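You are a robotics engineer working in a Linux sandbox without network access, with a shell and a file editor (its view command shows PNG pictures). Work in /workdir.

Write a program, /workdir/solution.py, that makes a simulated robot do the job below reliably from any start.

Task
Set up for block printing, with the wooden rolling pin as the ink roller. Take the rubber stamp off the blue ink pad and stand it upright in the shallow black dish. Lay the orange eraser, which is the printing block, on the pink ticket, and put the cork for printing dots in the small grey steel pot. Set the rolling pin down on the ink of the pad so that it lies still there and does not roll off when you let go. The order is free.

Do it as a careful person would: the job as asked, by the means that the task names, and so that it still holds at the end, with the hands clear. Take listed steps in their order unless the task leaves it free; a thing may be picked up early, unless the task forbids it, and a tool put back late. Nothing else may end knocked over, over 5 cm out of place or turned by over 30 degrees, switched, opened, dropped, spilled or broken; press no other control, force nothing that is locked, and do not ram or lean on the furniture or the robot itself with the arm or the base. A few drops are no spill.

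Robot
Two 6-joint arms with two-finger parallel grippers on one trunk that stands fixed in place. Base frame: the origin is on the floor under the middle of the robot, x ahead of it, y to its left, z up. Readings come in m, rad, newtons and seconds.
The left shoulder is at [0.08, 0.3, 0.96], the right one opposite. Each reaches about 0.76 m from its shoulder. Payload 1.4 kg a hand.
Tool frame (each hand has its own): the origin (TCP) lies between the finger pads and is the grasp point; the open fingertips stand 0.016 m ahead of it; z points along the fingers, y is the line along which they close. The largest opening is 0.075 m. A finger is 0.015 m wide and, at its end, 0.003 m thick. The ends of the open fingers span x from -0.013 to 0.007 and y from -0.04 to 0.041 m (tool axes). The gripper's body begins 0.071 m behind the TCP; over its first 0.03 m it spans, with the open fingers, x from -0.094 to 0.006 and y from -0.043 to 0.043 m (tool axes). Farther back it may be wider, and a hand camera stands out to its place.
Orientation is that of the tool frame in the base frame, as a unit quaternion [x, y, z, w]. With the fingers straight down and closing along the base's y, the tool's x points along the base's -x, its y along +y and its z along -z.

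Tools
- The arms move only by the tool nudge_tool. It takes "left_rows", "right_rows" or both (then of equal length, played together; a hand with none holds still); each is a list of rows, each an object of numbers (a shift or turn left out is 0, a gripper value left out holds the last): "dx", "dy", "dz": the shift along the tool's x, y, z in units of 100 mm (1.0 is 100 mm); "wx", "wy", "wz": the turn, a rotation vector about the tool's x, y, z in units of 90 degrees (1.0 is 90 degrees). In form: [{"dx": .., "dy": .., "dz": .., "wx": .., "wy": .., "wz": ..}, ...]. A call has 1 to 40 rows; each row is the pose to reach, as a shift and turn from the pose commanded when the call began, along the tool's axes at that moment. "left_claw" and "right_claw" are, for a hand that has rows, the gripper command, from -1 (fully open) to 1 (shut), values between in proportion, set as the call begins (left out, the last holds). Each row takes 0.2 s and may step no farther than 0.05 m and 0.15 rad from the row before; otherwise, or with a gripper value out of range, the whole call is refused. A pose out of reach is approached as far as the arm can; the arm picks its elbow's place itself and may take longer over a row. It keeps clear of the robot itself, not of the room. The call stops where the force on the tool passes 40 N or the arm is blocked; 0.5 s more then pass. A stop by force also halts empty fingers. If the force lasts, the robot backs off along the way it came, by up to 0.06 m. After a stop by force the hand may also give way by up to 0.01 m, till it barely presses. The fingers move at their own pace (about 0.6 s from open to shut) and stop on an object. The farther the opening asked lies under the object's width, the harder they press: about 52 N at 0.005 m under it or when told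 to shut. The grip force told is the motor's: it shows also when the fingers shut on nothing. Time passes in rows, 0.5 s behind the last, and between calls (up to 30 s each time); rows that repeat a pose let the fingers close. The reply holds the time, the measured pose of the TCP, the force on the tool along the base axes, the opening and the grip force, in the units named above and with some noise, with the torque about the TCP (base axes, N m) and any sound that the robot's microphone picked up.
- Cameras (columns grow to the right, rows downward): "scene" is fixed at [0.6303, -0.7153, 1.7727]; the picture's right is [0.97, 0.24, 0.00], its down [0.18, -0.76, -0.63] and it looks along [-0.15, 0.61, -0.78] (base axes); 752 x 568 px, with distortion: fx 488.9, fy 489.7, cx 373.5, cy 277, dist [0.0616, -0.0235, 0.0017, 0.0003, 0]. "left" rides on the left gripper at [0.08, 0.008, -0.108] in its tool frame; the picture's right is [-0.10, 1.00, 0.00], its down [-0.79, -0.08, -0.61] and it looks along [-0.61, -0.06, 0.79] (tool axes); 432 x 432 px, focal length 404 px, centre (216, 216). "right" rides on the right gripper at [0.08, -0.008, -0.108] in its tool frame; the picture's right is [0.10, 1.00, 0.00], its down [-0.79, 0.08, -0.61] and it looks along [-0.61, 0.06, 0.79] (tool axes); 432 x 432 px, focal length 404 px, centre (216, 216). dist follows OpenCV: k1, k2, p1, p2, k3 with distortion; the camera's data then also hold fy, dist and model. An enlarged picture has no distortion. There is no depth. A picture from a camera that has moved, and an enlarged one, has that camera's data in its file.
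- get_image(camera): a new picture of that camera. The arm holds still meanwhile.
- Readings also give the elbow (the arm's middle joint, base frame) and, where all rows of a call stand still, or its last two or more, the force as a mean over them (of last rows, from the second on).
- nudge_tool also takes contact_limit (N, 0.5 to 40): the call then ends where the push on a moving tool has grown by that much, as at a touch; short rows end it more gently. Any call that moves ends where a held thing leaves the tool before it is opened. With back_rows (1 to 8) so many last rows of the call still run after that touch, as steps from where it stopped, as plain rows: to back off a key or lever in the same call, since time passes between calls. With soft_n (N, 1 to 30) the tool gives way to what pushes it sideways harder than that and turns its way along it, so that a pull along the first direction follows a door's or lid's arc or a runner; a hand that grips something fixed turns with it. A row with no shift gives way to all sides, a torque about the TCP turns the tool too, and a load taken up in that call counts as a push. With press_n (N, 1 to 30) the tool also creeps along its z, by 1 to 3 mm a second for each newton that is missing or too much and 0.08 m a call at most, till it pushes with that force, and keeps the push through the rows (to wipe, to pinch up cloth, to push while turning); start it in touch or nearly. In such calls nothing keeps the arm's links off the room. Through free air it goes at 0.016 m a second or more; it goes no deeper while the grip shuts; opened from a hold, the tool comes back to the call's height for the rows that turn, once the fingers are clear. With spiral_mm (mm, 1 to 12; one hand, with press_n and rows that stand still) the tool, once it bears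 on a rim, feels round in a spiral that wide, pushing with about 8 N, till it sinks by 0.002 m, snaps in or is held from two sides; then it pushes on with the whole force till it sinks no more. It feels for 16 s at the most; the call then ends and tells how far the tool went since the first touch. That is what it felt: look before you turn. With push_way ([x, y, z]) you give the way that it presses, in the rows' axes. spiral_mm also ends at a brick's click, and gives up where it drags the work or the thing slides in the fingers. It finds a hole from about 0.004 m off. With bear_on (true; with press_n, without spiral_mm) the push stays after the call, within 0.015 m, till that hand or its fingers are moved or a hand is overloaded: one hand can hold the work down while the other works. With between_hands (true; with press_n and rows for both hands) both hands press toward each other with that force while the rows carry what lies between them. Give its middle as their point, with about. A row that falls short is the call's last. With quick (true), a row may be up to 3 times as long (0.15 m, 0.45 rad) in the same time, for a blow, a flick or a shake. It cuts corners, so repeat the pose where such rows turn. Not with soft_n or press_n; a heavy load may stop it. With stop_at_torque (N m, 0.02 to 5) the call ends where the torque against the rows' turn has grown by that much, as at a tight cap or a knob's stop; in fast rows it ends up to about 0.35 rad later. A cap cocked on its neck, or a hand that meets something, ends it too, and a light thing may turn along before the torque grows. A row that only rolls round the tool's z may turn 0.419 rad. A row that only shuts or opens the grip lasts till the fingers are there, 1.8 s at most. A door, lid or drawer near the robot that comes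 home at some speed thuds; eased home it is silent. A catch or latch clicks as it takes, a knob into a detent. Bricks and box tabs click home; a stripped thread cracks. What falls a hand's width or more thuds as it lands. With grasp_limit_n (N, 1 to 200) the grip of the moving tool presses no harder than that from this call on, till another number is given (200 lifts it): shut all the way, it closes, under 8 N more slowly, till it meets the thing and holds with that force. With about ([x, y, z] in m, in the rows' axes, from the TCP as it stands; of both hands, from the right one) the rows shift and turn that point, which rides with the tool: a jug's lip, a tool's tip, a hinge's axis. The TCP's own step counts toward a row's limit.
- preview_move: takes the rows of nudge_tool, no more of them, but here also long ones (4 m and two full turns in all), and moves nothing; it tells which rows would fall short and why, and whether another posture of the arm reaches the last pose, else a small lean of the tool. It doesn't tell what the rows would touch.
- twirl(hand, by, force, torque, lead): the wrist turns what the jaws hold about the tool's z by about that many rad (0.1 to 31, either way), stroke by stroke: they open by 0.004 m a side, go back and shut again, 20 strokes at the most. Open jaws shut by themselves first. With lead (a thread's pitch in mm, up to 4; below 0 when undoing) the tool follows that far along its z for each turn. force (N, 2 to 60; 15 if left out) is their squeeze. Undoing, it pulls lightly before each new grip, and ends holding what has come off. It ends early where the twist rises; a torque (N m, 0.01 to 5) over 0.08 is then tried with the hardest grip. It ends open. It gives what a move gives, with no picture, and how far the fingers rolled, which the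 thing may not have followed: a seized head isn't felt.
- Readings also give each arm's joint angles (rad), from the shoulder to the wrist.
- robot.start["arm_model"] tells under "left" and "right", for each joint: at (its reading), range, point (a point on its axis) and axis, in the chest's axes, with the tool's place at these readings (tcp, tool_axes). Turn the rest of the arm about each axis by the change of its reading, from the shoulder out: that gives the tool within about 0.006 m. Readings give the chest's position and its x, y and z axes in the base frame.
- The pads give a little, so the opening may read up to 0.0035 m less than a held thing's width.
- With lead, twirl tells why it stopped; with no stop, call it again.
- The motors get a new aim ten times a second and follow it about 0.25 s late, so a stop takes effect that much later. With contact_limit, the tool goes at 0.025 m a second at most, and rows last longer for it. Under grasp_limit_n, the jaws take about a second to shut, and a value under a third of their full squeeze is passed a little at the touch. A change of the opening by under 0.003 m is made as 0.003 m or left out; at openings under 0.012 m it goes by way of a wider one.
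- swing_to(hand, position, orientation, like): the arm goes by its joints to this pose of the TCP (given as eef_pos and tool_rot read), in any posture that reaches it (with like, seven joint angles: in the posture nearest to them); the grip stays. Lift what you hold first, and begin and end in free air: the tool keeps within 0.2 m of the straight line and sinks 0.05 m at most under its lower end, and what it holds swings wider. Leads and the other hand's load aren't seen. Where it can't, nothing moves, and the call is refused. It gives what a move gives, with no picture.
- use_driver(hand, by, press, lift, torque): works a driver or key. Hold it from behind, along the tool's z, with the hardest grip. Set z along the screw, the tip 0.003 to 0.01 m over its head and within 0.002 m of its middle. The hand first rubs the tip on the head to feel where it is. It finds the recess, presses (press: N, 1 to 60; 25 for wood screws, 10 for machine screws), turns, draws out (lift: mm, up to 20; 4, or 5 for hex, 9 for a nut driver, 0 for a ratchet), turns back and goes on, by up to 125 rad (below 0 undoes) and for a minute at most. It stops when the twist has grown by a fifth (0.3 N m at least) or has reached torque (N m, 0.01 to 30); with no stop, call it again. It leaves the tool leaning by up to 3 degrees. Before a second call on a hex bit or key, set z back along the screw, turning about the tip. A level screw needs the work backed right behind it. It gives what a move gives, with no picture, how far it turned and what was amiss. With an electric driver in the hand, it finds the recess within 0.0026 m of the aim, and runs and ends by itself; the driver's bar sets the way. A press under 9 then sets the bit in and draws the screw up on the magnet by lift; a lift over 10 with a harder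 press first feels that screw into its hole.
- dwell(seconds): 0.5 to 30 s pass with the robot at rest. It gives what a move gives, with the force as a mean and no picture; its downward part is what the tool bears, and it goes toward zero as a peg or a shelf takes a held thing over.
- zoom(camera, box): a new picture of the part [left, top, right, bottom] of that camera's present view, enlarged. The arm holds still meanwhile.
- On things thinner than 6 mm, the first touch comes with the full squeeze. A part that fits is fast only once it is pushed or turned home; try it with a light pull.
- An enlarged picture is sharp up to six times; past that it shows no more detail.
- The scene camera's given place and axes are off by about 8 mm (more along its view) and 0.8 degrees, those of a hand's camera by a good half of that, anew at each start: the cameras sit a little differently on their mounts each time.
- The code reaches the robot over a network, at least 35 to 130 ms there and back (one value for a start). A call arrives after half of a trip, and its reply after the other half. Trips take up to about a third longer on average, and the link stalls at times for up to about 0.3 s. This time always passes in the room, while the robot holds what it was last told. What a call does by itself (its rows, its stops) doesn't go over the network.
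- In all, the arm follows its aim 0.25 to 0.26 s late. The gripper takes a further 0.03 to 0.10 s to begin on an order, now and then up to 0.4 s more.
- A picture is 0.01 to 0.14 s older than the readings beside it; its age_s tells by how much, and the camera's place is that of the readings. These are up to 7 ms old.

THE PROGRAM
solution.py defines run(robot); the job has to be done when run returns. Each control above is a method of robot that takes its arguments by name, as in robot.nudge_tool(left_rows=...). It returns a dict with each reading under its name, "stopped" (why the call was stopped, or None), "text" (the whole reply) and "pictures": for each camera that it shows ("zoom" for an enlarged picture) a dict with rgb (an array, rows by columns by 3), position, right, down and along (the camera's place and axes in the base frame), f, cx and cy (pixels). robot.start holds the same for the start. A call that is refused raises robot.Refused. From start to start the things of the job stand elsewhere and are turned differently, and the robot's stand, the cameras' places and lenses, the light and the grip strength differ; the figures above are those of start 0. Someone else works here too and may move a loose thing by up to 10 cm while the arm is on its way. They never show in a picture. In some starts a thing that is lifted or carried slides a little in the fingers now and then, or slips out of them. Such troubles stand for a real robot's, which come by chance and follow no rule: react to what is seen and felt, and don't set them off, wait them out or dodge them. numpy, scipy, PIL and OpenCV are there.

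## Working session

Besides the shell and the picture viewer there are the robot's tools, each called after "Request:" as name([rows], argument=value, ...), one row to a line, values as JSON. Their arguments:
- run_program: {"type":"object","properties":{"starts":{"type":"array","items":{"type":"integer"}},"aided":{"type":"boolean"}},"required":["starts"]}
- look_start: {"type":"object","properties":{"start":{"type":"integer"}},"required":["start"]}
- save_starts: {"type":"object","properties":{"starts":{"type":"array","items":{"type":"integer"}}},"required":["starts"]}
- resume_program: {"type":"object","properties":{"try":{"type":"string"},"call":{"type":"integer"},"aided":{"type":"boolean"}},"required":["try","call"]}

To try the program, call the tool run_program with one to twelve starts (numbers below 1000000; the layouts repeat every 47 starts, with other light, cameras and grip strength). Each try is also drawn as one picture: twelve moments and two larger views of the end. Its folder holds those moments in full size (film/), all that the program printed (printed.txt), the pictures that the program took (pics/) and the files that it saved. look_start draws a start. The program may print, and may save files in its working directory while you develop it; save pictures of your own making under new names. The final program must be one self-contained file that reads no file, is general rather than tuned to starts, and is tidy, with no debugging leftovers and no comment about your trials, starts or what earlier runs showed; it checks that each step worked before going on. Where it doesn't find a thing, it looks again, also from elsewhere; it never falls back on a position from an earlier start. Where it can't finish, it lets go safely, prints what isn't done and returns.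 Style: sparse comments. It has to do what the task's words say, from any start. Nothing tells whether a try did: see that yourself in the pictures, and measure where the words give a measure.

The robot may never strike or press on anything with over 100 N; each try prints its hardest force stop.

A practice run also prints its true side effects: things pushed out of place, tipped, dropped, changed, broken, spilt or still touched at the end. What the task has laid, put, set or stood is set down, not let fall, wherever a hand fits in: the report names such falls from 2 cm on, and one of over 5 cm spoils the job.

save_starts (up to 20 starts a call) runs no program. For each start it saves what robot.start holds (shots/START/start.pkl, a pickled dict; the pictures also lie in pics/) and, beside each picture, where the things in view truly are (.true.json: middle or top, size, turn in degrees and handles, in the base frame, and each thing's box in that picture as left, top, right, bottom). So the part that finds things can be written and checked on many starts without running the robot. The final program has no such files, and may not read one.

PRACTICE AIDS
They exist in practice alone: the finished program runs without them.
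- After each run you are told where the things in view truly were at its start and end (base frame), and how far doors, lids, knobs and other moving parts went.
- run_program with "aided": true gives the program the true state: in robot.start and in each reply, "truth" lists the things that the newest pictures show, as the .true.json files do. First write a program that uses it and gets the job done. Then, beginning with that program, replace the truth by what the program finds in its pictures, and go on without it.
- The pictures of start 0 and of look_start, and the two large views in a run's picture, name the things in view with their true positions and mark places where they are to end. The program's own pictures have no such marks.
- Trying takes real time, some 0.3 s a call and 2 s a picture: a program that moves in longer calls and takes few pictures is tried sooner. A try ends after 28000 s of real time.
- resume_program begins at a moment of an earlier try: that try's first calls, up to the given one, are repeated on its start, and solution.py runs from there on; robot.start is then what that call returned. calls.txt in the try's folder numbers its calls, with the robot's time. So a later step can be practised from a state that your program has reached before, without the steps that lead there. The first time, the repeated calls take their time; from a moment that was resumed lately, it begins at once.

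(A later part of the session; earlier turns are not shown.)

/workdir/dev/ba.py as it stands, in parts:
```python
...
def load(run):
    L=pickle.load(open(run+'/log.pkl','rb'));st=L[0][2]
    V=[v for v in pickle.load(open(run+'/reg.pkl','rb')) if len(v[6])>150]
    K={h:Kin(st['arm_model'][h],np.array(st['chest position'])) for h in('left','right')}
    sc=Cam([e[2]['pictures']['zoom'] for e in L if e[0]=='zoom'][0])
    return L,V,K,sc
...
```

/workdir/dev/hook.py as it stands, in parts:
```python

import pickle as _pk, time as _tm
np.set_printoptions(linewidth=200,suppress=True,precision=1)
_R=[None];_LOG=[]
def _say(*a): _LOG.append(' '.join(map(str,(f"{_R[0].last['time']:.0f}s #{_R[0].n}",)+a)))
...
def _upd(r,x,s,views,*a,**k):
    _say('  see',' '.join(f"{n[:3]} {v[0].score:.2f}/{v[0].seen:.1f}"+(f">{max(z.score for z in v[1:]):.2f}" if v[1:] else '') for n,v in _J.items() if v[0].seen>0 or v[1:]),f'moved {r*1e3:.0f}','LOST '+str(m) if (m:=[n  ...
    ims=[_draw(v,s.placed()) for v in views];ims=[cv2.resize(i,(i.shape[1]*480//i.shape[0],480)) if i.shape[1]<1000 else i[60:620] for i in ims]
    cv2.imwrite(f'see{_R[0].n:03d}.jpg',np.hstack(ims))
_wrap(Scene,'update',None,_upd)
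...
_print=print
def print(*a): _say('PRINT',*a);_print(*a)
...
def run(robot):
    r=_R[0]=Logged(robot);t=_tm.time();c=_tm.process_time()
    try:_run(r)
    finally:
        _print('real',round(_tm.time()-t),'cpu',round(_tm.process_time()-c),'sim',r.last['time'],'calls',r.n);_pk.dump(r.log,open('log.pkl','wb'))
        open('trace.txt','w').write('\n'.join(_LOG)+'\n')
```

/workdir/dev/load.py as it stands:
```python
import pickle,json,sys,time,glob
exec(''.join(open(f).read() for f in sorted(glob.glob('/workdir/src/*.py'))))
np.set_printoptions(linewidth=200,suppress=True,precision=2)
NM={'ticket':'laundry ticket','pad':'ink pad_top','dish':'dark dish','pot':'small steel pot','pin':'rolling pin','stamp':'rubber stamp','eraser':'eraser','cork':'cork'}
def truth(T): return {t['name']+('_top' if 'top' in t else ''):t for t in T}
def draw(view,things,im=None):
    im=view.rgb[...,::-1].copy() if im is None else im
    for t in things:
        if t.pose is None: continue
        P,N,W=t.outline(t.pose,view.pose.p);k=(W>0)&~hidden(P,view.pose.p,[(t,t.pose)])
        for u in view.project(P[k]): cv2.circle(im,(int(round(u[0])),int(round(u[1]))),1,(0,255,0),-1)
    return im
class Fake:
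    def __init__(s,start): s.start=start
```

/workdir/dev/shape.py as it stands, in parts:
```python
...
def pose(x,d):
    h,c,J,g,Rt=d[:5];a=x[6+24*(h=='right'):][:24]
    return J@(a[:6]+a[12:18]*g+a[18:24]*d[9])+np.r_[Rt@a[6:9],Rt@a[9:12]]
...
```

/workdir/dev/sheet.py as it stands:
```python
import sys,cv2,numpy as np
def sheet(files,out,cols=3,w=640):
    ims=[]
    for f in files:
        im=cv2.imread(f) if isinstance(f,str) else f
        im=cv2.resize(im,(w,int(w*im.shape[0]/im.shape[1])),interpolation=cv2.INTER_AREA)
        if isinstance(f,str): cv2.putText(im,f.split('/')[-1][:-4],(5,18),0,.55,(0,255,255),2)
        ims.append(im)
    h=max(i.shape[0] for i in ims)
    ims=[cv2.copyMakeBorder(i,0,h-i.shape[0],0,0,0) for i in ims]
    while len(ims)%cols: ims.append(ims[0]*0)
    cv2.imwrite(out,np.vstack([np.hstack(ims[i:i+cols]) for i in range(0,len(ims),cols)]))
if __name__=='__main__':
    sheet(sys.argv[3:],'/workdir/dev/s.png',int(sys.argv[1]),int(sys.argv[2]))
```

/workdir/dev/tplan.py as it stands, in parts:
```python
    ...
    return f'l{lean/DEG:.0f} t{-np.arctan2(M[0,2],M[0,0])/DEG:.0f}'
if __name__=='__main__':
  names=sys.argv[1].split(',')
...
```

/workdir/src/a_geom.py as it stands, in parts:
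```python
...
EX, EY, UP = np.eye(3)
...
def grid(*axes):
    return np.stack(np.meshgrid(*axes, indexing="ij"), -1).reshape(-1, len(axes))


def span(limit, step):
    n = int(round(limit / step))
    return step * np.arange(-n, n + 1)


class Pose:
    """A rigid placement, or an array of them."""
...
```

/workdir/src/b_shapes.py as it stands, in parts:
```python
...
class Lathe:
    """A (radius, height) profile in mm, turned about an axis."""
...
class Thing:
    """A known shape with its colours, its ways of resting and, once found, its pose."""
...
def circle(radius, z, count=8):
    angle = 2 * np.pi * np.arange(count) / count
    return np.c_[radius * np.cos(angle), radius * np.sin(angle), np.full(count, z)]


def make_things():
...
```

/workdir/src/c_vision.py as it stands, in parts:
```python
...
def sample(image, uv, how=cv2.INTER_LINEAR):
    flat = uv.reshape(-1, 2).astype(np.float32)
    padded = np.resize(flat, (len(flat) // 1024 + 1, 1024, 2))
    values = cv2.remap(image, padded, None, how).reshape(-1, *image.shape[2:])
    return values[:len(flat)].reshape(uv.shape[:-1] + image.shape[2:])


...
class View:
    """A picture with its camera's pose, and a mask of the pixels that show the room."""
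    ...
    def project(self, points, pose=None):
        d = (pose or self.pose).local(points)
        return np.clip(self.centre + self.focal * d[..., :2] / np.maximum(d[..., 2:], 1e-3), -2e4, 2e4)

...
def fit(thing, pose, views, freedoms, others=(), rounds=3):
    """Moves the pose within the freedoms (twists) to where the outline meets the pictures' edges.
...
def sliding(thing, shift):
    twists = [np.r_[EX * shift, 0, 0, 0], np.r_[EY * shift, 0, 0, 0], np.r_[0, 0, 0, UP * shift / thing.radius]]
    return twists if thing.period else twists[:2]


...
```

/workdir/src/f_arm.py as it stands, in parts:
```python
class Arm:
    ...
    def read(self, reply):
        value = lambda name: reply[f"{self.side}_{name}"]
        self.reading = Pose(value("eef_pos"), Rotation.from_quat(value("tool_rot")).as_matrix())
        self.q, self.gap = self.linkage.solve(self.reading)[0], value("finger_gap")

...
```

```bash
cd /workdir; for s in 3 5; do echo == $s; sed -n '/TAKE cork/,$p' runs/012_start$s/trace.txt | cut -c1-170; done; echo == 4; sed -n '/TAKE eraser/,$p' runs/012_start4/trace.txt| cut -c1-170
```

```text
== 3
174s #80 TAKE cork left 5.1/6.0 h26 l-20 t45 [597.4 -24.2 932.8] gap 43
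190s #81   grip 43 -> 43.0 shift [-0.5  0.5 -0. ]
200s #84   reg 415 [-0.4  0.4 -0.6 -0.   0.1 -0.1]
200s #85   see tic 0.94/0.7 pad 0.81/1.0 pin 0.61/0.8 cor 0.62/2.0>0.62 moved 1 
211s #93   down h24 l-20 t45 stop 2 at [0.4 0.2 3.3]
214s #94   grip 0 -> 18.2 shift [-0.4  1.  -2.4]
218s #96   lifted gap 0.0182 hold [ 5.2 -0.  14.4]
218s #96 PUT onto_goal
224s #99   reg 495 [ 0.2 -2.  -0.3 -0.3 -0.1 -0.1]
224s #100   see cor 0.34/0.8>0.51 tic 0.91/0.7 pot 0.58/1.8>0.58 pin 0.76/0.3 era 0.86/1.0 moved 3 
224s #100   slid [ 1.3 -0.  -4.5  0.  12.4  0. ]
232s #103   reg 855 [ 0.2 -0.9 -0.4 -0.   0.  -0.1]
232s #104   see cor 0.33/1.0>0.32 tic 0.83/0.9 pot 0.47/1.8>0.49 pin 0.66/0.3 era 0.77/1.5 moved inf LOST ['pot']
232s #104   slid [0. 0. 0. 0. 0. 0.]
232s #104 PRINT trouble: the pot is out of sight
== 5
177s #82 TAKE cork left 4.6/5.0 h-80 l16 t50 [623.2   0.5 931.2] gap 44
185s #83   grip 44 -> 44.0 shift [-1.1 -0.9  0.6]
195s #86   reg 341 [-1.   2.8 -1.5  0.2  0.2  0.2]
195s #87   see tic 0.94/1.0 pad 0.78/0.1 pot 0.69/1.0 pin 0.76/0.3 era 0.70/0.3 cor 0.60/1.7>0.61 moved 1 
209s #96   down h-79 l16 t50 stop 2 at [ 0.4 -1.2  0.9]
211s #97   grip 0 -> 18.1 shift [-1.1  0.2  4.8]
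215s #99   lifted gap 0.0181 hold [ 4.7 -0.  19. ]
215s #99 PUT onto_goal
222s #102   reg 994 [-0.2 -2.8 -0.2 -0.1  0.1 -0.2]
222s #103   see cor 0.25/1.2>0.37 tic 0.92/1.4 pad 0.82/0.3 pot 0.67/1.7>0.67 era 0.83/1.1 moved 3 
222s #103   slid [0. 0. 0. 0. 0. 0.]
230s #107   down h-44 l6 t12 stop 0 at [ 0.6 -0.5  0.6]
232s #108   grip 29 -> 29.1 shift [-0.8  0.3 -0.7]
243s #112   reg 260 [ 1.  -2.1 -0.7 -0.3 -0.1 -0.2]
243s #112   see  moved 0 LOST ['cork']
255s #119   see tic 0.96/1.0>0.95 pad 0.75/1.0>0.78 dis 0.73/0.9>0.73 pot 0.48/1.0>0.51 pin 0.66/1.0>0.66 sta 0.69/0.9>0.68 era 0.85/1.0>0.85 moved 0 LOST ['pot', 'cork']
255s #119 TAKE eraser left 0.8/0.8 h-60 l0 t40 [570.3 106.3 926.4] gap 42
259s #120   grip 42 -> 42.1 shift [-0.3 -0.  -0.1]
269s #123   reg 646 [ 0.5  1.2 -0.1  0.3  0.1  0.3]
269s #124   see tic 0.92/1.2 dis 0.71/0.1 pin 0.72/0.2 era 0.13/1.8>0.85 moved 54 LOST ['pot', 'cork']
269s #124 PRINT trouble: something has been moved
279s #130   see tic 0.96/1.0>0.96 pad 0.75/1.0>0.77 dis 0.73/0.9>0.73 pot 0.48/1.0>0.54 pin 0.65/1.0>0.65 sta 0.72/0.9>0.72 era 0.84/1.0>0.81 moved 0 LOST ['cork']
279s #130 TAKE eraser left 0.8/0.8 h-60 l0 t40 [552.5 157.  926.4] gap 42
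283s #131   grip 42 -> 42.1 shift [-0.   0.1 -0.1]
293s #134   reg 587 [0.9 0.9 0.2 0.2 0.1 0.2]
293s #135   see tic 0.87/1.4 pot 0.45/0.2 pin 0.68/0.1 era 0.78/1.6>0.78 moved 4 LOST ['cork']
303s #142   down h-59 l0 t40 stop 5 at [-1.  -0.3  2.8]
304s #143   pressed at [2.4 0.3 1.3] aim -2 F [5.5, -0.9, 2.7]
306s #144   grip 0 -> 20.9 shift [-0.9 -0.1 -0.4]
309s #145   lifted gap 0.0209 hold [ 2.9 -0.  12.4]
309s #145 PUT onto_goal
314s #147   reg 449 [-2.4  0.4 -1.8 -0.1  0.4  0.1]
314s #148   see era 0.45/0.9>0.56 tic 0.82/1.4>0.85 pin 0.68/0.1 moved 1 LOST ['cork']
314s #148   slid [ 3.8 -0.  -5.1  0.   2.   0. ]
322s #150 STOPPED stopped in row 8 (left hand): the force on the tool passed its limit at 40 N (the readings are from after the stop); the commanded pose is now the measu
323s #151 PRINT trouble: the left arm was stopped: stopped in row 8 (left hand): the force on the tool passed its limit at 40 N (the readings are from after the stop); th
== 4
247s #110 TAKE eraser left 8.6/10.6 h14 l-16 t50 [716.9 165.1 930.7] gap 41
251s #111   grip 41 -> 40.7 shift [-1.   0.2 -0.3]
261s #114   reg 346 [ 0.6  0.8 -2.  -0.1  0.4  0.1]
261s #115   see tic 0.93/0.7 pad 0.81/0.5 pot 0.36/1.0>0.56 era 0.65/2.0>0.66 moved 90 LOST ['cork']
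261s #115 PRINT trouble: something has been moved
272s #121   see tic 0.95/1.0>0.95 pad 0.78/1.0>0.78 dis 0.67/1.0>0.67 pot 0.36/1.0>0.55 pin 0.66/1.0>0.66 sta 0.68/1.0>0.69 era 0.66/1.0>0.67 moved 0 LOST ['cork']
272s #121 TAKE eraser left 11.5/13.5 h-25 l13 t52 [717.6 162.7 931.1] gap 55
276s #122   grip 55 -> 54.699999999999996 shift [-0.4  0.1 -0. ]
286s #125   reg 226 [ 1.2  0.9 -1.4 -0.1  0.3 -0. ]
286s #126   see tic 0.95/0.9 pad 0.82/0.5 pot 0.40/1.0>0.45 era 0.56/2.0>0.57 moved 1 LOST ['cork']
294s #131   down h-26 l13 t53 stop 5 at [-3.2  0.2  3.9]
297s #133   pressed at [ 0.6 -0.1  0.2] aim -5 F [-9.3, 2.2, -0.5]
300s #134   grip 0 -> 21.5 shift [ 4.1  0.2 -0.5]
304s #136   lifted gap 0.0215 hold [ 2.9  0.  24. ]
304s #136 PUT onto_goal
312s #139   reg 390 [ 0.5  1.  -0.9 -0.2  0.2 -0.1]
312s #140   see era 0.22/1.1>0.36 tic 0.76/1.2>0.77 pad 0.84/0.4 pot 0.83/0.2 pin 0.68/0.3 moved 0 LOST ['cork']
312s #140   slid [0. 0. 0. 0. 0. 0.]
322s #146   down h26 l15 t51 stop 6 at [ 0.2 -1.6  6.8]
326s #149   pressed at [ 1.2 -0.3 -5.6] aim -8 F [2.3, -1.5, 2.0]
328s #150   grip 36 -> 35.3 shift [-0.   0.2  0. ]
340s #157   see tic 0.87/1.0>0.87 pad 0.78/1.0>0.78 dis 0.67/1.0>0.67 pot 0.56/1.0>0.56 pin 0.66/1.0>0.66 sta 0.66/1.0>0.67 era 0.30/1.0>0.84 moved 0 LOST ['cork']
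340s #157 TAKE pin right 0.1/0.3 h-93 l0 t-15 [ 420.9 -228.   940.5] gap 75
344s #158   grip 75 -> 74.89999999999999 shift [-0.2 -2.  -1.6]
355s #162   reg 130 [ 0.3  0.5  0.2  0.1 -0.2  0.2]
355s #163   see pad 0.74/1.1 dis 0.68/0.5 pin 0.57/0.9>0.58 sta 0.64/0.6 moved 3 LOST ['cork']
365s #169   down h-93 l0 t-15 stop 0 at [0.1 0.6 0.1]
367s #170   grip 0 -> 55.1 shift [-1.7  0.3  0. ]
372s #172   lifted gap 0.0551 hold [-4.7  0.   1.9]
372s #172 PUT onto_goal
375s #174   reg 36 [ 0.5 -1.5 -1.2 -0.1 -0.  -0.3]
375s #175   see pin 0.54/0.5>0.66 tic 0.91/0.4 pad 0.76/1.0>0.33 dis 0.74/0.7 sta 0.65/1.0 moved 1 LOST ['cork']
375s #175   slid [ 1.3  0.   6.4  0.  -0.4 -0. ]
384s #180   down h-95 l5 t-16 stop 6 at [0.2 0.2 6.3]
387s #183   pressed at [ 0.3  0.7 -5.4] aim -8 F [4.4, 0.7, -0.2]
389s #184   grip 61 -> 61.199999999999996 shift [3.3 5.5 3.9]
393s #186   grip 75 -> 75.0 shift [2.7 1.  6.4]
410s #195   see tic 0.94/1.0>0.94 pad 0.49/0.8>0.47 dis 0.66/1.0>0.66 pot 0.56/1.0>0.56 pin 0.65/1.0>0.60 sta 0.67/1.0>0.67 era 0.84/1.0>0.82 moved 0 LOST ['pad', 'cork']
410s #195 PRINT trouble: the pin or its place is not in sight
410s #199   see tic 0.94/1.0>0.94 pad 0.50/1.0>0.50 dis 0.67/1.0>0.67 pot 0.55/1.0>0.55 pin 0.67/1.0>0.62 sta 0.66/1.0>0.68 era 0.85/1.0>0.85 moved 0 LOST ['pad', 'cork']
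410s #199 PRINT trouble: the pin or its place is not in sight
410s #203   see tic 0.94/1.0>0.94 pad 0.50/1.0>0.50 dis 0.67/1.0>0.67 pot 0.55/1.0>0.58 pin 0.64/1.0>0.60 sta 0.66/1.0>0.68 era 0.85/1.0>0.85 moved 0 LOST ['cork']
410s #203 PRINT not done: ['pin']
```

View /workdir/runs/012_start2/film.png

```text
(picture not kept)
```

```bash
cd /workdir; python3 dev/sheet.py 2 900 runs/012_start3/see100.jpg runs/012_start3/see104.jpg runs/012_start5/see103.jpg runs/012_start5/see112.jpg runs/012_start5/see119.jpg runs/012_start5/see148.jpg runs/012_start4/see121.jpg runs/012_start4/see195.jpg runs/012_start4/see140.jpg runs/012_start4/see175.jpg; tail -5 runs/012_start5/calls.txt | cut -c1-400
```

```text
147 314.0 s get_image
148 314.3 s zoom
149 320.2 s nudge_tool
150 322.3 s nudge_tool
151 323.1 s swing_to
```

View /workdir/dev/s.png

```text
read_image /workdir/dev/s.png failed: ret.returncode=1, ret.stderr=b'convert: the picture is 1800x4500 pixels; each side may be at most 4096\n'
```

```bash
cd /workdir; cat > dev/sheet.py <<'E'
import sys,cv2,numpy as np
def sheet(files,out,cols=3,w=640):
    ims=[]
    for f in files:
        im=cv2.imread(f) if isinstance(f,str) else f
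        k=min(w/im.shape[1],w*.5/im.shape[0]) if im.shape[1]<1.2*im.shape[0] else w/im.shape[1]
        im=cv2.resize(im,None,fx=k,fy=k,interpolation=cv2.INTER_AREA);im=cv2.copyMakeBorder(im[:,:w],0,0,0,max(w-im.shape[1],0),0)
        if isinstance(f,str): cv2.putText(im,f.split('start')[-1][:-4],(5,18),0,.55,(0,255,255),2)
        ims.append(im)
    while len(ims)%cols: ims.append(ims[0]*0)
    rows=[]
    for i in range(0,len(ims),cols):
        h=max(m.shape[0] for m in ims[i:i+cols]);rows.append(np.hstack([cv2.copyMakeBorder(m,0,h-m.shape[0],0,0,0) for m in ims[i:i+cols]]))
    cv2.imwrite(out,np.vstack(rows))
if __name__=='__main__':
    sheet(sys.argv[3:],'/workdir/dev/s.png',int(sys.argv[1]),int(sys.argv[2]))
E
python3 dev/sheet.py 2 900 runs/012_start3/see100.jpg runs/012_start3/see104.jpg runs/012_start5/see103.jpg runs/012_start5/see112.jpg runs/012_start5/see119.jpg runs/012_start5/see148.jpg runs/012_start4/see121.jpg runs/012_start4/see195.jpg runs/012_start4/see140.jpg runs/012_start4/see175.jpg
```

```text
(no output)
```

View /workdir/dev/s.png

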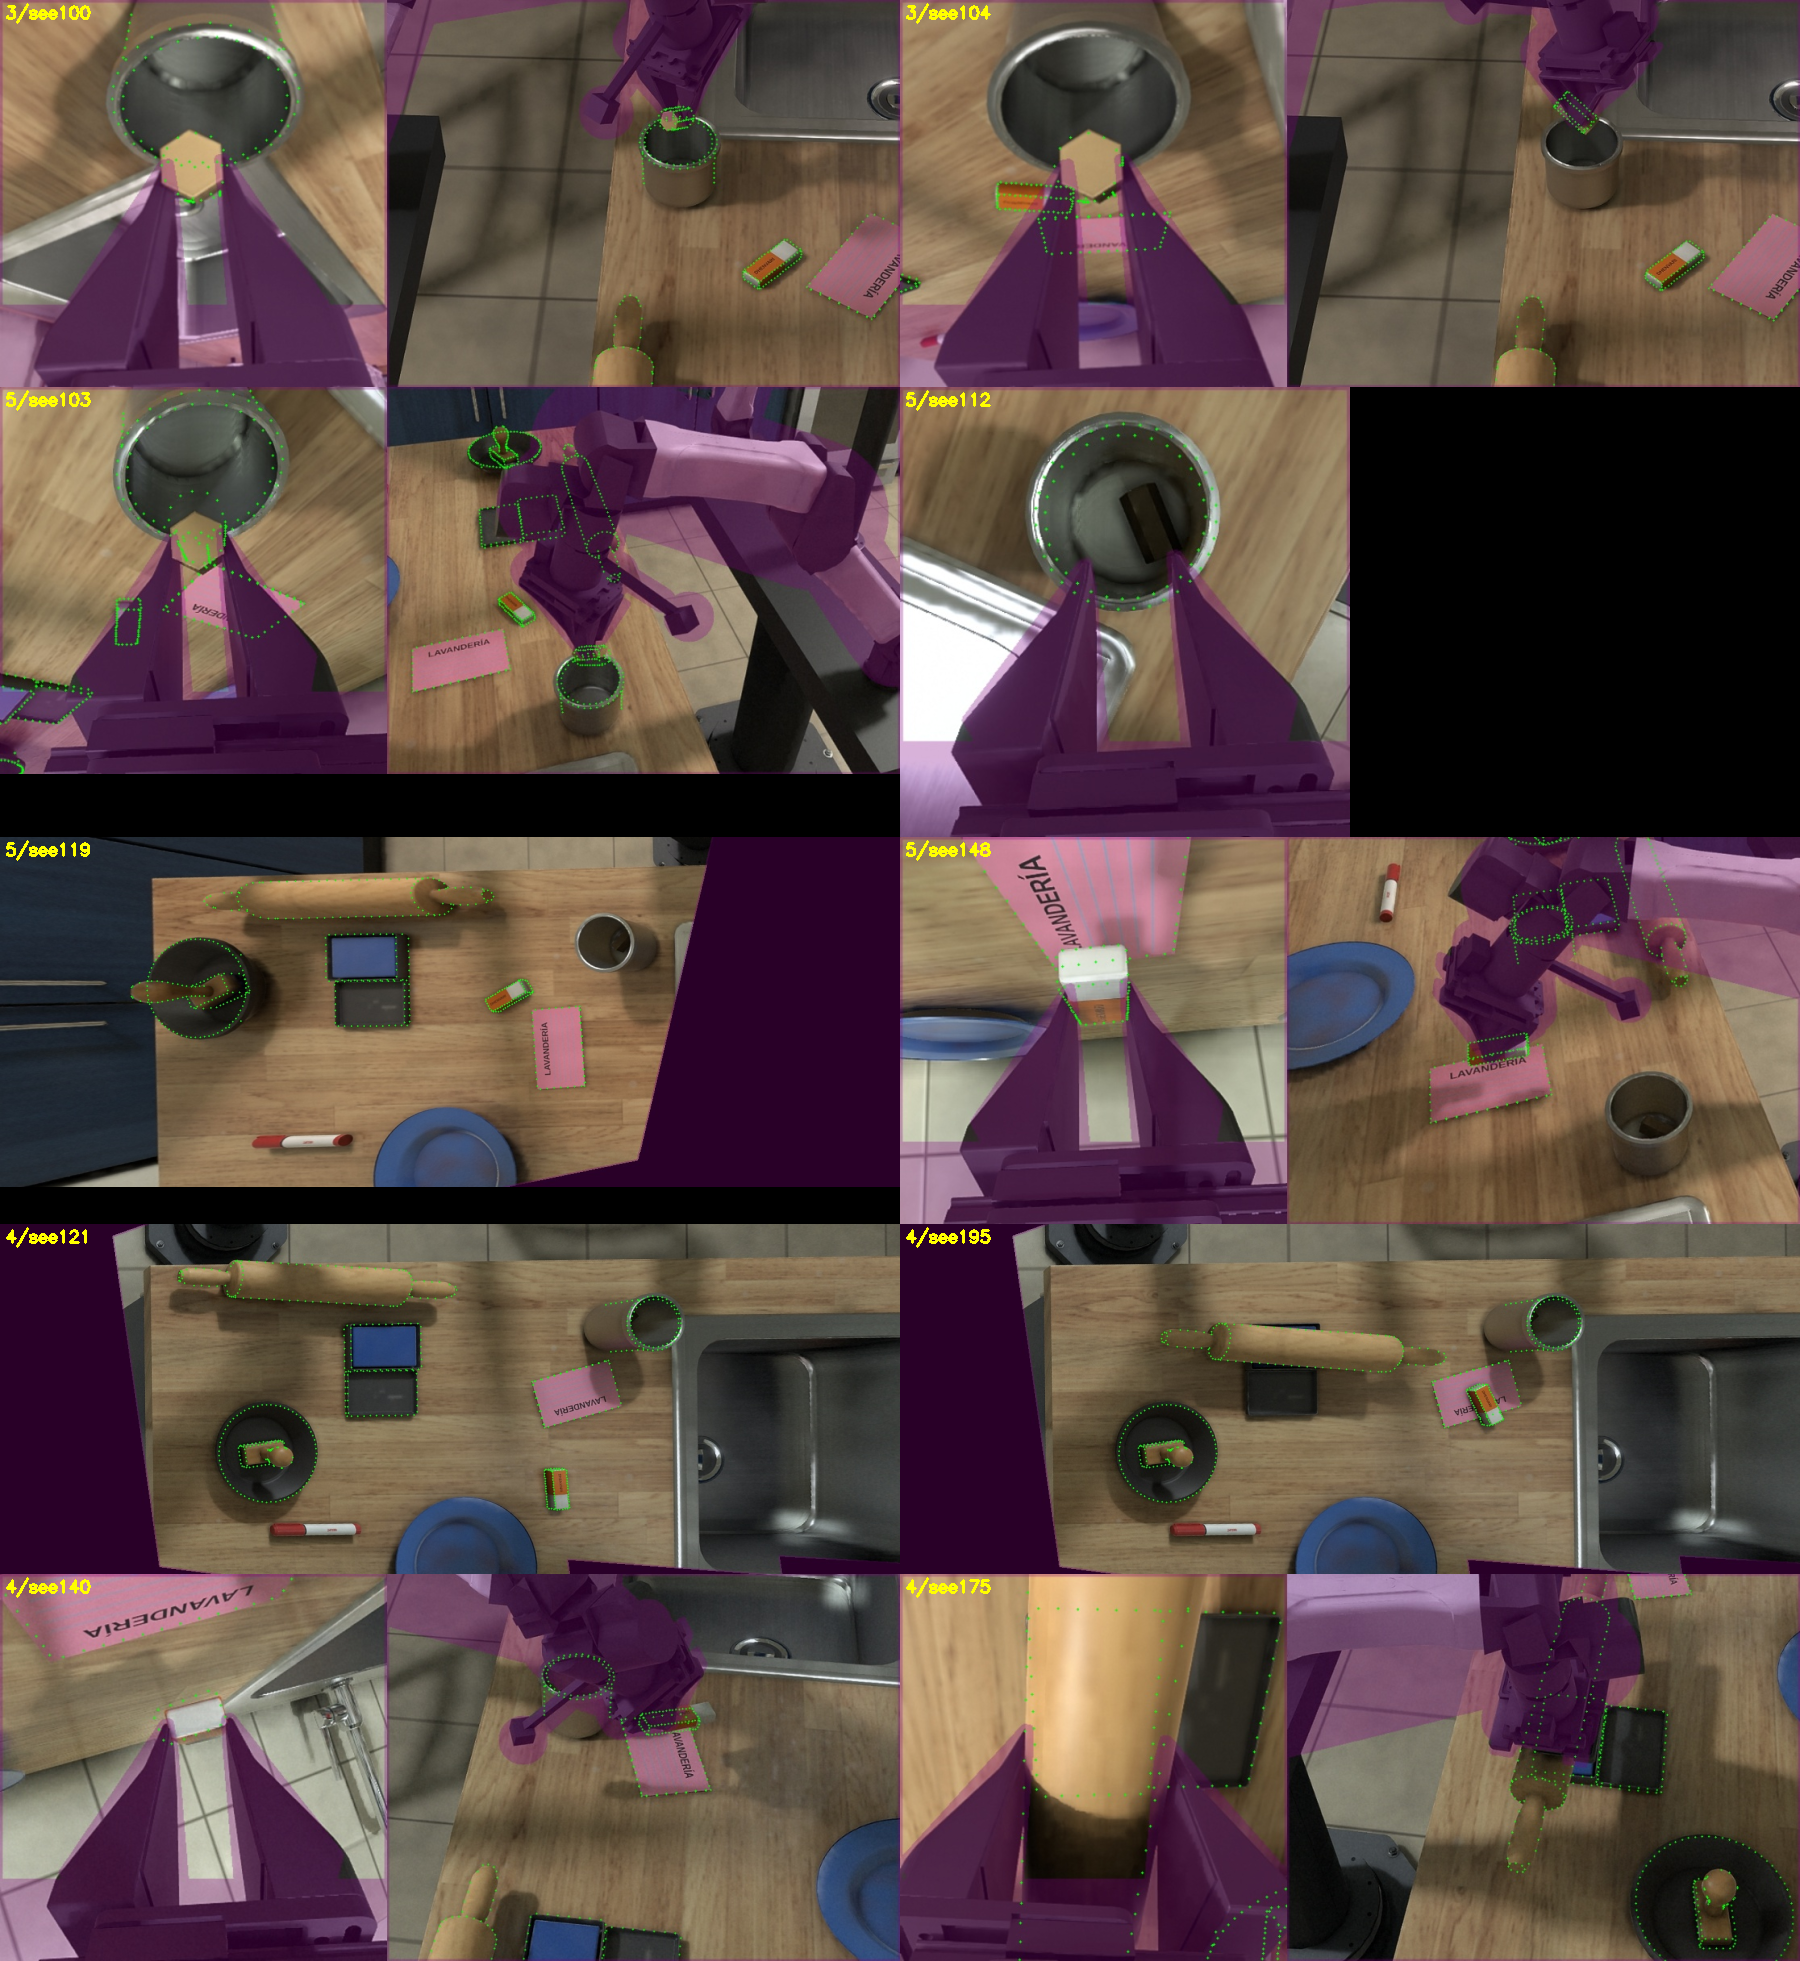

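```bash
cd /workdir; python3 - <<'E'
exec(open('dev/load.py').read())
L=pickle.load(open('runs/012_start5/log.pkl','rb'))
for i in range(146,152):
    n,k,r=L[i]
    if 'left_eef_pos' in r: print(i,n,len(k.get('left_rows',[])),r['left_eef_pos'],r['left_ft_force'],r['left_ft_torque'],r['left_joint angles'],r['left_elbow'])
print(np.array([list(x.values()) for x in L[149][1]['left_rows']])[[0,5,10,-2,-1]]);print(np.array([list(x.values()) for x in L[150][1]['left_rows']]))
print(L[150][2]['text'][:900])
E
ls runs/012_start5/film; python3 dev/sheet.py 2 900 $(ls runs/012_start5/film/* | tail -3)
```

```text
146 nudge_tool 23 [0.6514, 0.1586, 0.9805] [5.5, -0.9, 0.9] [0.02, 0.07, -0.05] [0.264, 0.934, 0.0, 0.607, 0.845, 1.702, 0.108] [0.2842, 0.24, 1.117]
149 nudge_tool 24 [0.6405, 0.1622, 0.9611] [8.0, -2.7, 0.6] [0.02, 0.11, 0.08] [0.206, 1.023, 0.0, 0.464, 1.004, 1.396, -0.305] [0.3001, 0.2499, 1.0969]
150 nudge_tool 24 [0.6295, 0.1628, 0.9389] [10.8, -2.2, 1.5] [-0.01, 0.11, -0.02] [0.194, 1.072, 0.0, 0.429, 1.08, 1.312, -0.428] [0.307, 0.2511, 1.086]
151 swing_to 0 [0.6299, 0.1626, 0.9463] [-7.1, 1.3, -2.0] [0.0, -0.04, -0.02] [0.194, 1.052, 0.0, 0.443, 1.07, 1.312, -0.428] [0.305, 0.252, 1.091]
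[[-0.03  0.01 -0.04  0.01 -0.    0.01]
 [ 0.01  0.03 -0.03  0.04  0.01  0.06]
 [ 0.05  0.03 -0.02  0.08  0.03  0.11]
 [ 0.14  0.05 -0.01  0.18  0.04  0.23]
 [ 0.14  0.05 -0.01  0.18  0.04  0.24]]
[[ 0.01 -0.    0.    0.01 -0.    0.01]
 [ 0.01 -0.    0.    0.02 -0.    0.02]
 [ 0.02 -0.01  0.    0.02 -0.    0.03]
 [ 0.02 -0.01  0.    0.03 -0.    0.04]
 [ 0.03 -0.01  0.    0.04 -0.    0.05]
 [ 0.03 -0.01  0.    0.05 -0.    0.06]
 [ 0.04 -0.01  0.    0.06 -0.    0.07]
 [ 0.04 -0.02  0.    0.06 -0.01  0.08]
 [ 0.05 -0.02  0.    0.07 -0.01  0.09]
 [ 0.05 -0.02 -0.    0.08 -0.01  0.1 ]
 [ 0.06 -0.02 -0.    0.09 -0.01  0.11]
 [ 0.06 -0.03 -0.    0.1  -0.01  0.12]
 [ 0.07 -0.03 -0.    0.1  -0.01  0.13]
 [ 0.07 -0.03 -0.    0.11 -0.02  0.14]
 [ 0.08 -0.03 -0.    0.12 -0.02  0.15]
 [ 0.08 -0.04 -0.01  0.13 -0.02  0.16]
 [ 0.08 -0.04 -0.01  0.14 -0.03  0.17]
 [ 0.09 -0.04 -0.01  0.14 -0.03  0.18]
 [ 0.09 -0.05 -0.01  0.15 -0.03  0.19]
 [ 0.09 -0.05 -0.01  0.16 -0.04  0.19]
 [ 0.1  -0.05 -0.01  0.17 -0.04  0.2 ]
 [ 0.1  -0.06 -0.02  0.17 -0.04  0.21]
 [ 0.1  -0.06 -0.02  0.18 -0.05  0.22]
 [ 0.1  -0.06 -0.02  0.19 -0.05  0.23]]
time: 322.3
left_eef_pos: [0.6295, 0.1628, 0.9389]
left_tool_rot: [0.325, 0.897, -0.091, 0.286]
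left_ft_force: [10.8, -2.2, 1.5]
left_ft_torque: [-0.01, 0.11, -0.02]
left_finger_gap: 0.021
left_gripper_force: 30.4
left_joint angles: [0.194, 1.072, 0.0, 0.429, 1.08, 1.312, -0.428]
left_elbow: [0.307, 0.2511, 1.086]
right_eef_pos: [0.109, -0.5855, 1.2734]
right_tool_rot: [0.551, 0.652, -0.335, 0.399]
right_ft_force: [-0.5, -1.0, 3.3]
right_ft_torque: [0.01, 0.02, -0.02]
right_finger_gap: 0.0442
right_gripper_force: 0.0
right_joint angles: [-1.4, -0.26, 0.0, 1.108, 1.197, 1.571, 0.002]
right_elbow: [0.052, -0.2528, 1.215]
left joints allow a turn about the tool's z of: [1.571, -0.175]
chest position: [0.0002, -0.0003, 0.96]
chest axes: [[1.0, 0.0, 0.0], [0.0, 1.0, 0.0], [0.0, 0.0, 1.0]]
stops so far: 1, the hardest at 40 N
stopped in row 8 (left hand): the force on the tool passed its limit
00_0s.png
01_28s.png
02_49s.png
03_73s.png
04_95s.png
05_119s.png
06_136s.png
07_164s.png
08_200s.png
09_235s.png
10_279s.png
11_323s.png
```

View /workdir/dev/s.png

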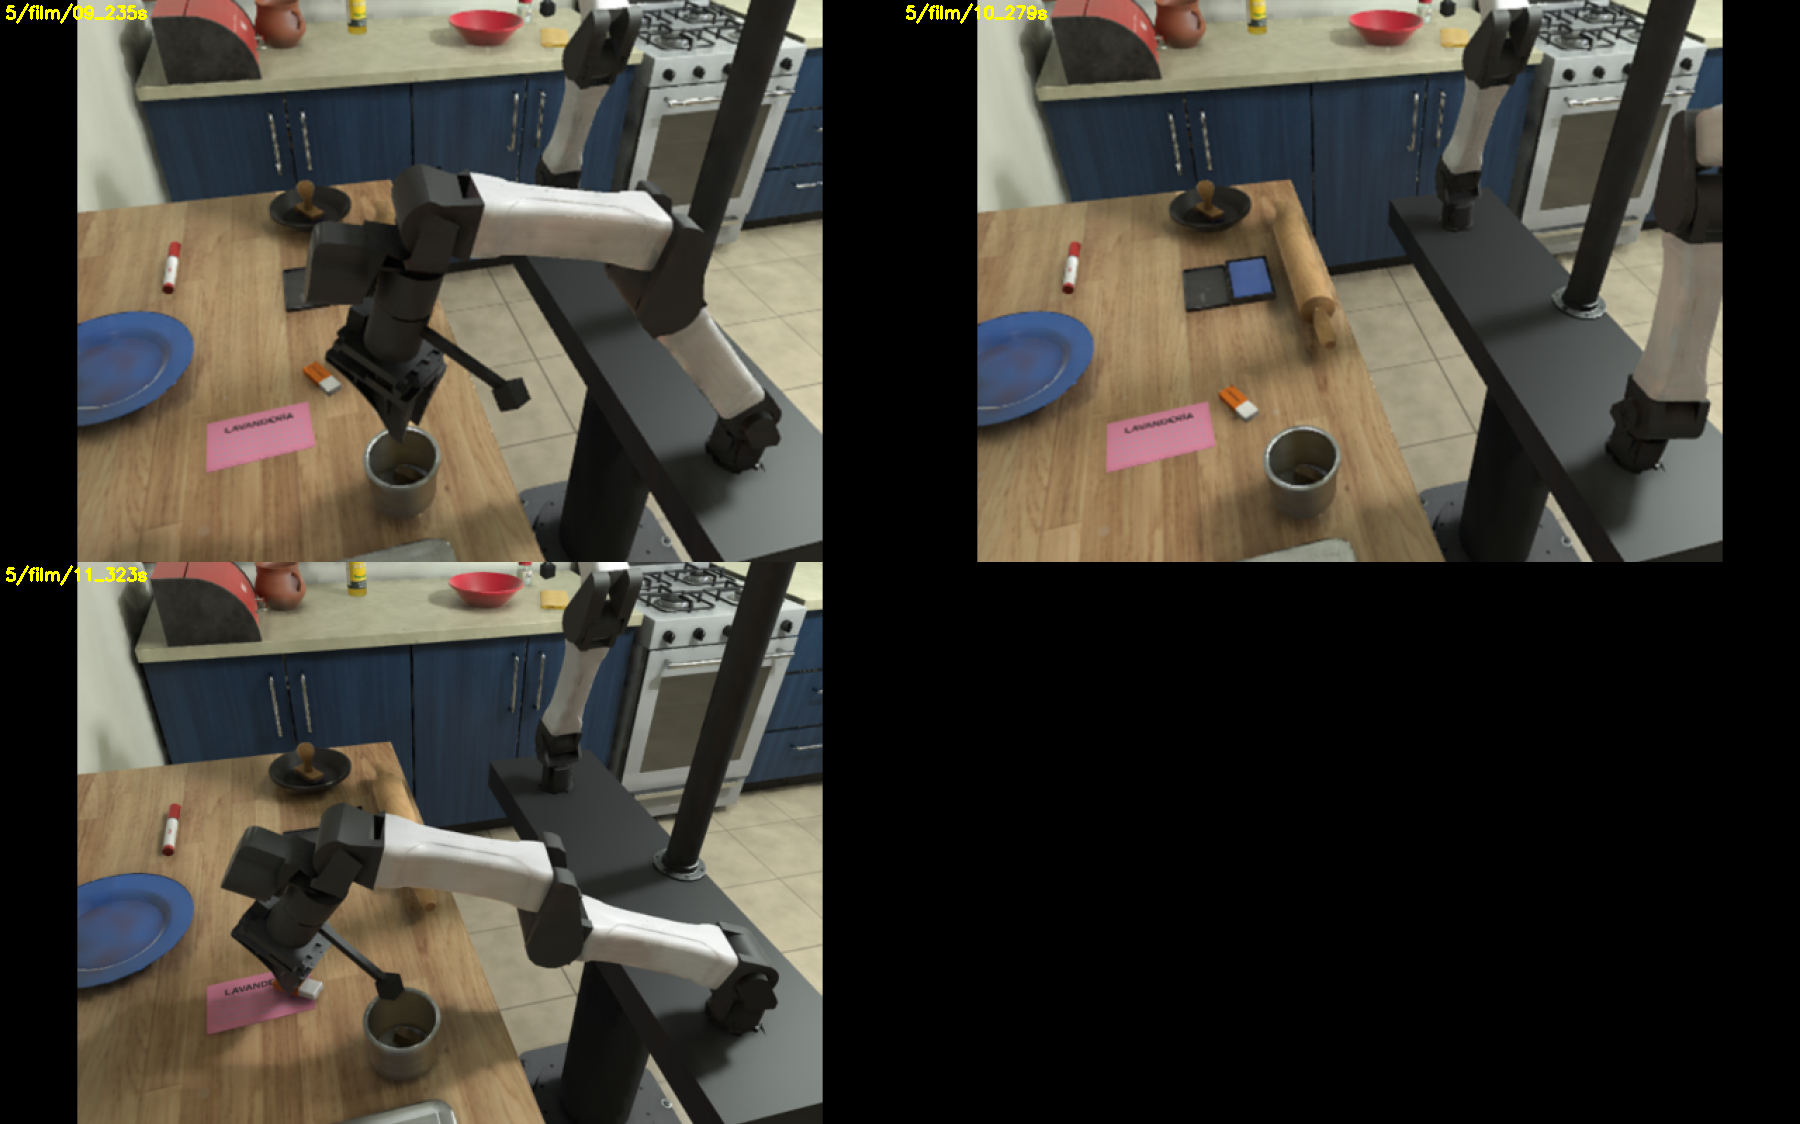

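```bash
cd /workdir; sed -n '/TAKE cork/,/TAKE eraser/p' runs/012_start4/trace.txt | cut -c1-170 | tail -12
cat > dev/replay.py <<'E'
# replays a logged run's replies through the current source, to get at its state offline
exec(open('/workdir/dev/load.py').read())
def states(d):
    return pickle.load(open(d+'/views.pkl','rb'))
E
python3 - <<'E'
s=open('/workdir/dev/hook.py').read()
s=s.replace("    cv2.imwrite(f'see","    _V.append((_R[0].n,[(v.rgb,v.pose.p,v.pose.R,v.focal,v.centre,v.mask) for v in views],{n:t.pose and (t.pose.p,t.pose.R) for n,t in s.things.items()},s.held and s.held.name))\n    cv2.imwrite(f'see").replace("_R=[None];","_V=[];_R=[None];").replace("        open('trace.txt'","        _pk.dump(_V,open('views.pkl','wb'))\n        open('trace.txt'")
open('/workdir/dev/hook.py','w').write(s)
E
cat > dev/replay.py <<'E'
# replays a logged run through the solution that made it, to get its views and poses offline
import sys,pickle,os
d=os.path.abspath(sys.argv[1]);os.chdir('/tmp')
src=open(d+'/solution.py').read();hook=open('/workdir/dev/hook.py').read()
exec(src[:src.index('\nimport pickle as _pk')]+hook)
L=pickle.load(open(d+'/log.pkl','rb'))
class Replay:
    start=L[0][2];Refused=KeyError;i=0
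    def __getattr__(s,n):
        def g(**k): s.i+=1;assert L[s.i][0]==n,(s.i,n);return L[s.i][2]
        return g
os.makedirs(f'/tmp/r{os.getpid()}');os.chdir(f'/tmp/r{os.getpid()}')
try: run(Replay())
except Exception as e: _print('ended',repr(e))
os.system(f'cp views.pkl {d}/')
E
ls -d runs/012_* | xargs -P2 -n1 python3 dev/replay.py; du -sh runs
```

```text
204s #88   grip 0 -> 20.7 shift [ 0.2 -0.5 -1.9]
206s #89   lifted gap 0.0207 hold [-0.5  0.   9.7]
206s #89 PUT onto_goal
211s #91   reg 613 [ 0.1 -1.  -0.6 -0.1 -0.  -0.2]
211s #92   see cor 0.49/0.8>0.48 tic 0.80/1.6 pot 0.62/1.7>0.65 pin 0.76/0.1 era 0.73/1.4 moved 4 
211s #92   slid [0. 0. 0. 0. 0. 0.]
221s #98   down h-51 l6 t12 stop 0 at [-1.3  1.4 -3.6]
223s #99   grip 32 -> 31.7 shift [ 0.7 -0.4  2.7]
235s #103   reg 221 [-0.5 -1.1 -1.2 -0.1 -0.  -0.2]
235s #103   see  moved 0 LOST ['cork']
247s #110   see tic 0.95/1.0>0.95 pad 0.78/1.0>0.78 dis 0.67/1.0>0.67 pot 0.54/1.0>0.55 pin 0.67/1.0>0.63 sta 0.67/1.0>0.68 era 0.66/1.0>0.66 moved 0 LOST ['cork']
247s #110 TAKE eraser left 8.6/10.6 h14 l-16 t50 [716.9 165.1 930.7] gap 41
real 39 cpu 36 sim 250.7 calls 111
ended AssertionError((112, 'nudge_tool'))
not done: []
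real 42 cpu 44 sim 396.0 calls 192
real 18 cpu 18 sim 173.6 calls 76
ended AssertionError((77, 'nudge_tool'))
trouble: something has been moved
trouble: the left arm was stopped: stopped in row 8 (left hand): the force on the tool passed its limit at 40 N (the readings are from after the stop); the commanded pose is now the measured one
real 40 cpu 39 sim 323.1 calls 151
trouble: something has been moved
trouble: the pin or its place is not in sight
trouble: the pin or its place is not in sight
not done: ['pin']
real 59 cpu 59 sim 409.9 calls 203
real 21 cpu 26 sim 224.1 calls 97
ended AssertionError((98, 'nudge_tool'))
1.4G	runs
```

```bash
cd /workdir; cat >> dev/load.py <<'E'
def states(d):
    for n,vs,ps,held in pickle.load(open(d+'/views.pkl','rb')):
        V=[]
        for rgb,p,R,f,c,m in vs: V.append(View(rgb,Pose(p,R),f,c));V[-1].mask=m
        th=make_things()
        for k,t in th.items(): t.pose=ps[k] and Pose(*ps[k])
        yield n,V,th,held
exec(open('/workdir/dev/sheet.py').read().split("if __name__")[0])
E
cat > dev/tpot.py <<'E'
exec(open('/workdir/dev/load.py').read())
cases=[];ims=[]
for d in sorted(glob.glob('runs/012_*')):
    for n,V,th,held in states(d):
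        if th['pot'].pose and V[0].rgb.shape[0]==432 and (held=='cork' or len(V)==1): cases.append((V,th))
print(len(cases))
# radial profile of the rim in the steep views
for V,th in cases:
    if len(V)>1: continue
    v=V[0];p=th['pot'].pose
    P=p.p+grid(span(.06,.0003),span(.06,.0003),[.065]);ims.append(sample(v.rgb,v.project(P)).reshape(401,401,3)[...,::-1].copy())
    for r in (.035,.04,.045): cv2.circle(ims[-1],(200,200),int(r/.0003),(0,255,0),1)
cv2.imwrite('dev/s.png',np.hstack(ims))
def pot(ro,ri,h,ho):
    return Thing('pot',[Lathe([(0,0),(34,0),(37.5,4),(38,h-5),(ro,h-4),(ro,ho),(ri,h),(ri,3),(0,3)],UP,.007,[2],[5,6])],[],0)
for ro,ri,h,ho in [(40,35.3,65,64),(41,35.3,65,64),(42,35.3,65,64),(41,36.5,65,64),(41,37.5,65,64),(42,36.5,65,64),(42,37.5,65,64),(41,36.5,67,66),(40,36.5,67,66),(41,36.5,65,62.5),(40,36,68,67)]:
    t=pot(ro,ri,h,ho);sc=[fit(t,th['pot'].pose,V,sliding(t,.005),[(o,o.pose) for o in th.values() if o.pose and o.name!='pot'])[1] for V,th in cases]
    print(ro,ri,h,ho,np.mean(sc).round(3),np.array(sc))
E
python3 dev/tpot.py
```

```text
7
40 35.3 65 64 0.425 [0.39 0.42 0.41 0.44 0.42 0.45 0.45]
41 35.3 65 64 0.429 [0.41 0.43 0.37 0.43 0.45 0.43 0.48]
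42 35.3 65 64 0.423 [0.42 0.41 0.45 0.4  0.44 0.46 0.39]
41 36.5 65 64 0.446 [0.46 0.42 0.42 0.41 0.45 0.44 0.52]
41 37.5 65 64 0.479 [0.42 0.44 0.46 0.49 0.57 0.46 0.52]
42 36.5 65 64 0.473 [0.54 0.49 0.39 0.47 0.45 0.53 0.44]
42 37.5 65 64 0.512 [0.56 0.52 0.43 0.53 0.48 0.55 0.5 ]
41 36.5 67 66 0.449 [0.43 0.44 0.45 0.4  0.45 0.49 0.48]
40 36.5 67 66 0.467 [0.42 0.45 0.55 0.42 0.46 0.44 0.52]
41 36.5 65 62.5 0.454 [0.51 0.47 0.46 0.42 0.43 0.46 0.42]
40 36 68 67 0.413 [0.4  0.43 0.46 0.39 0.42 0.38 0.42]
```

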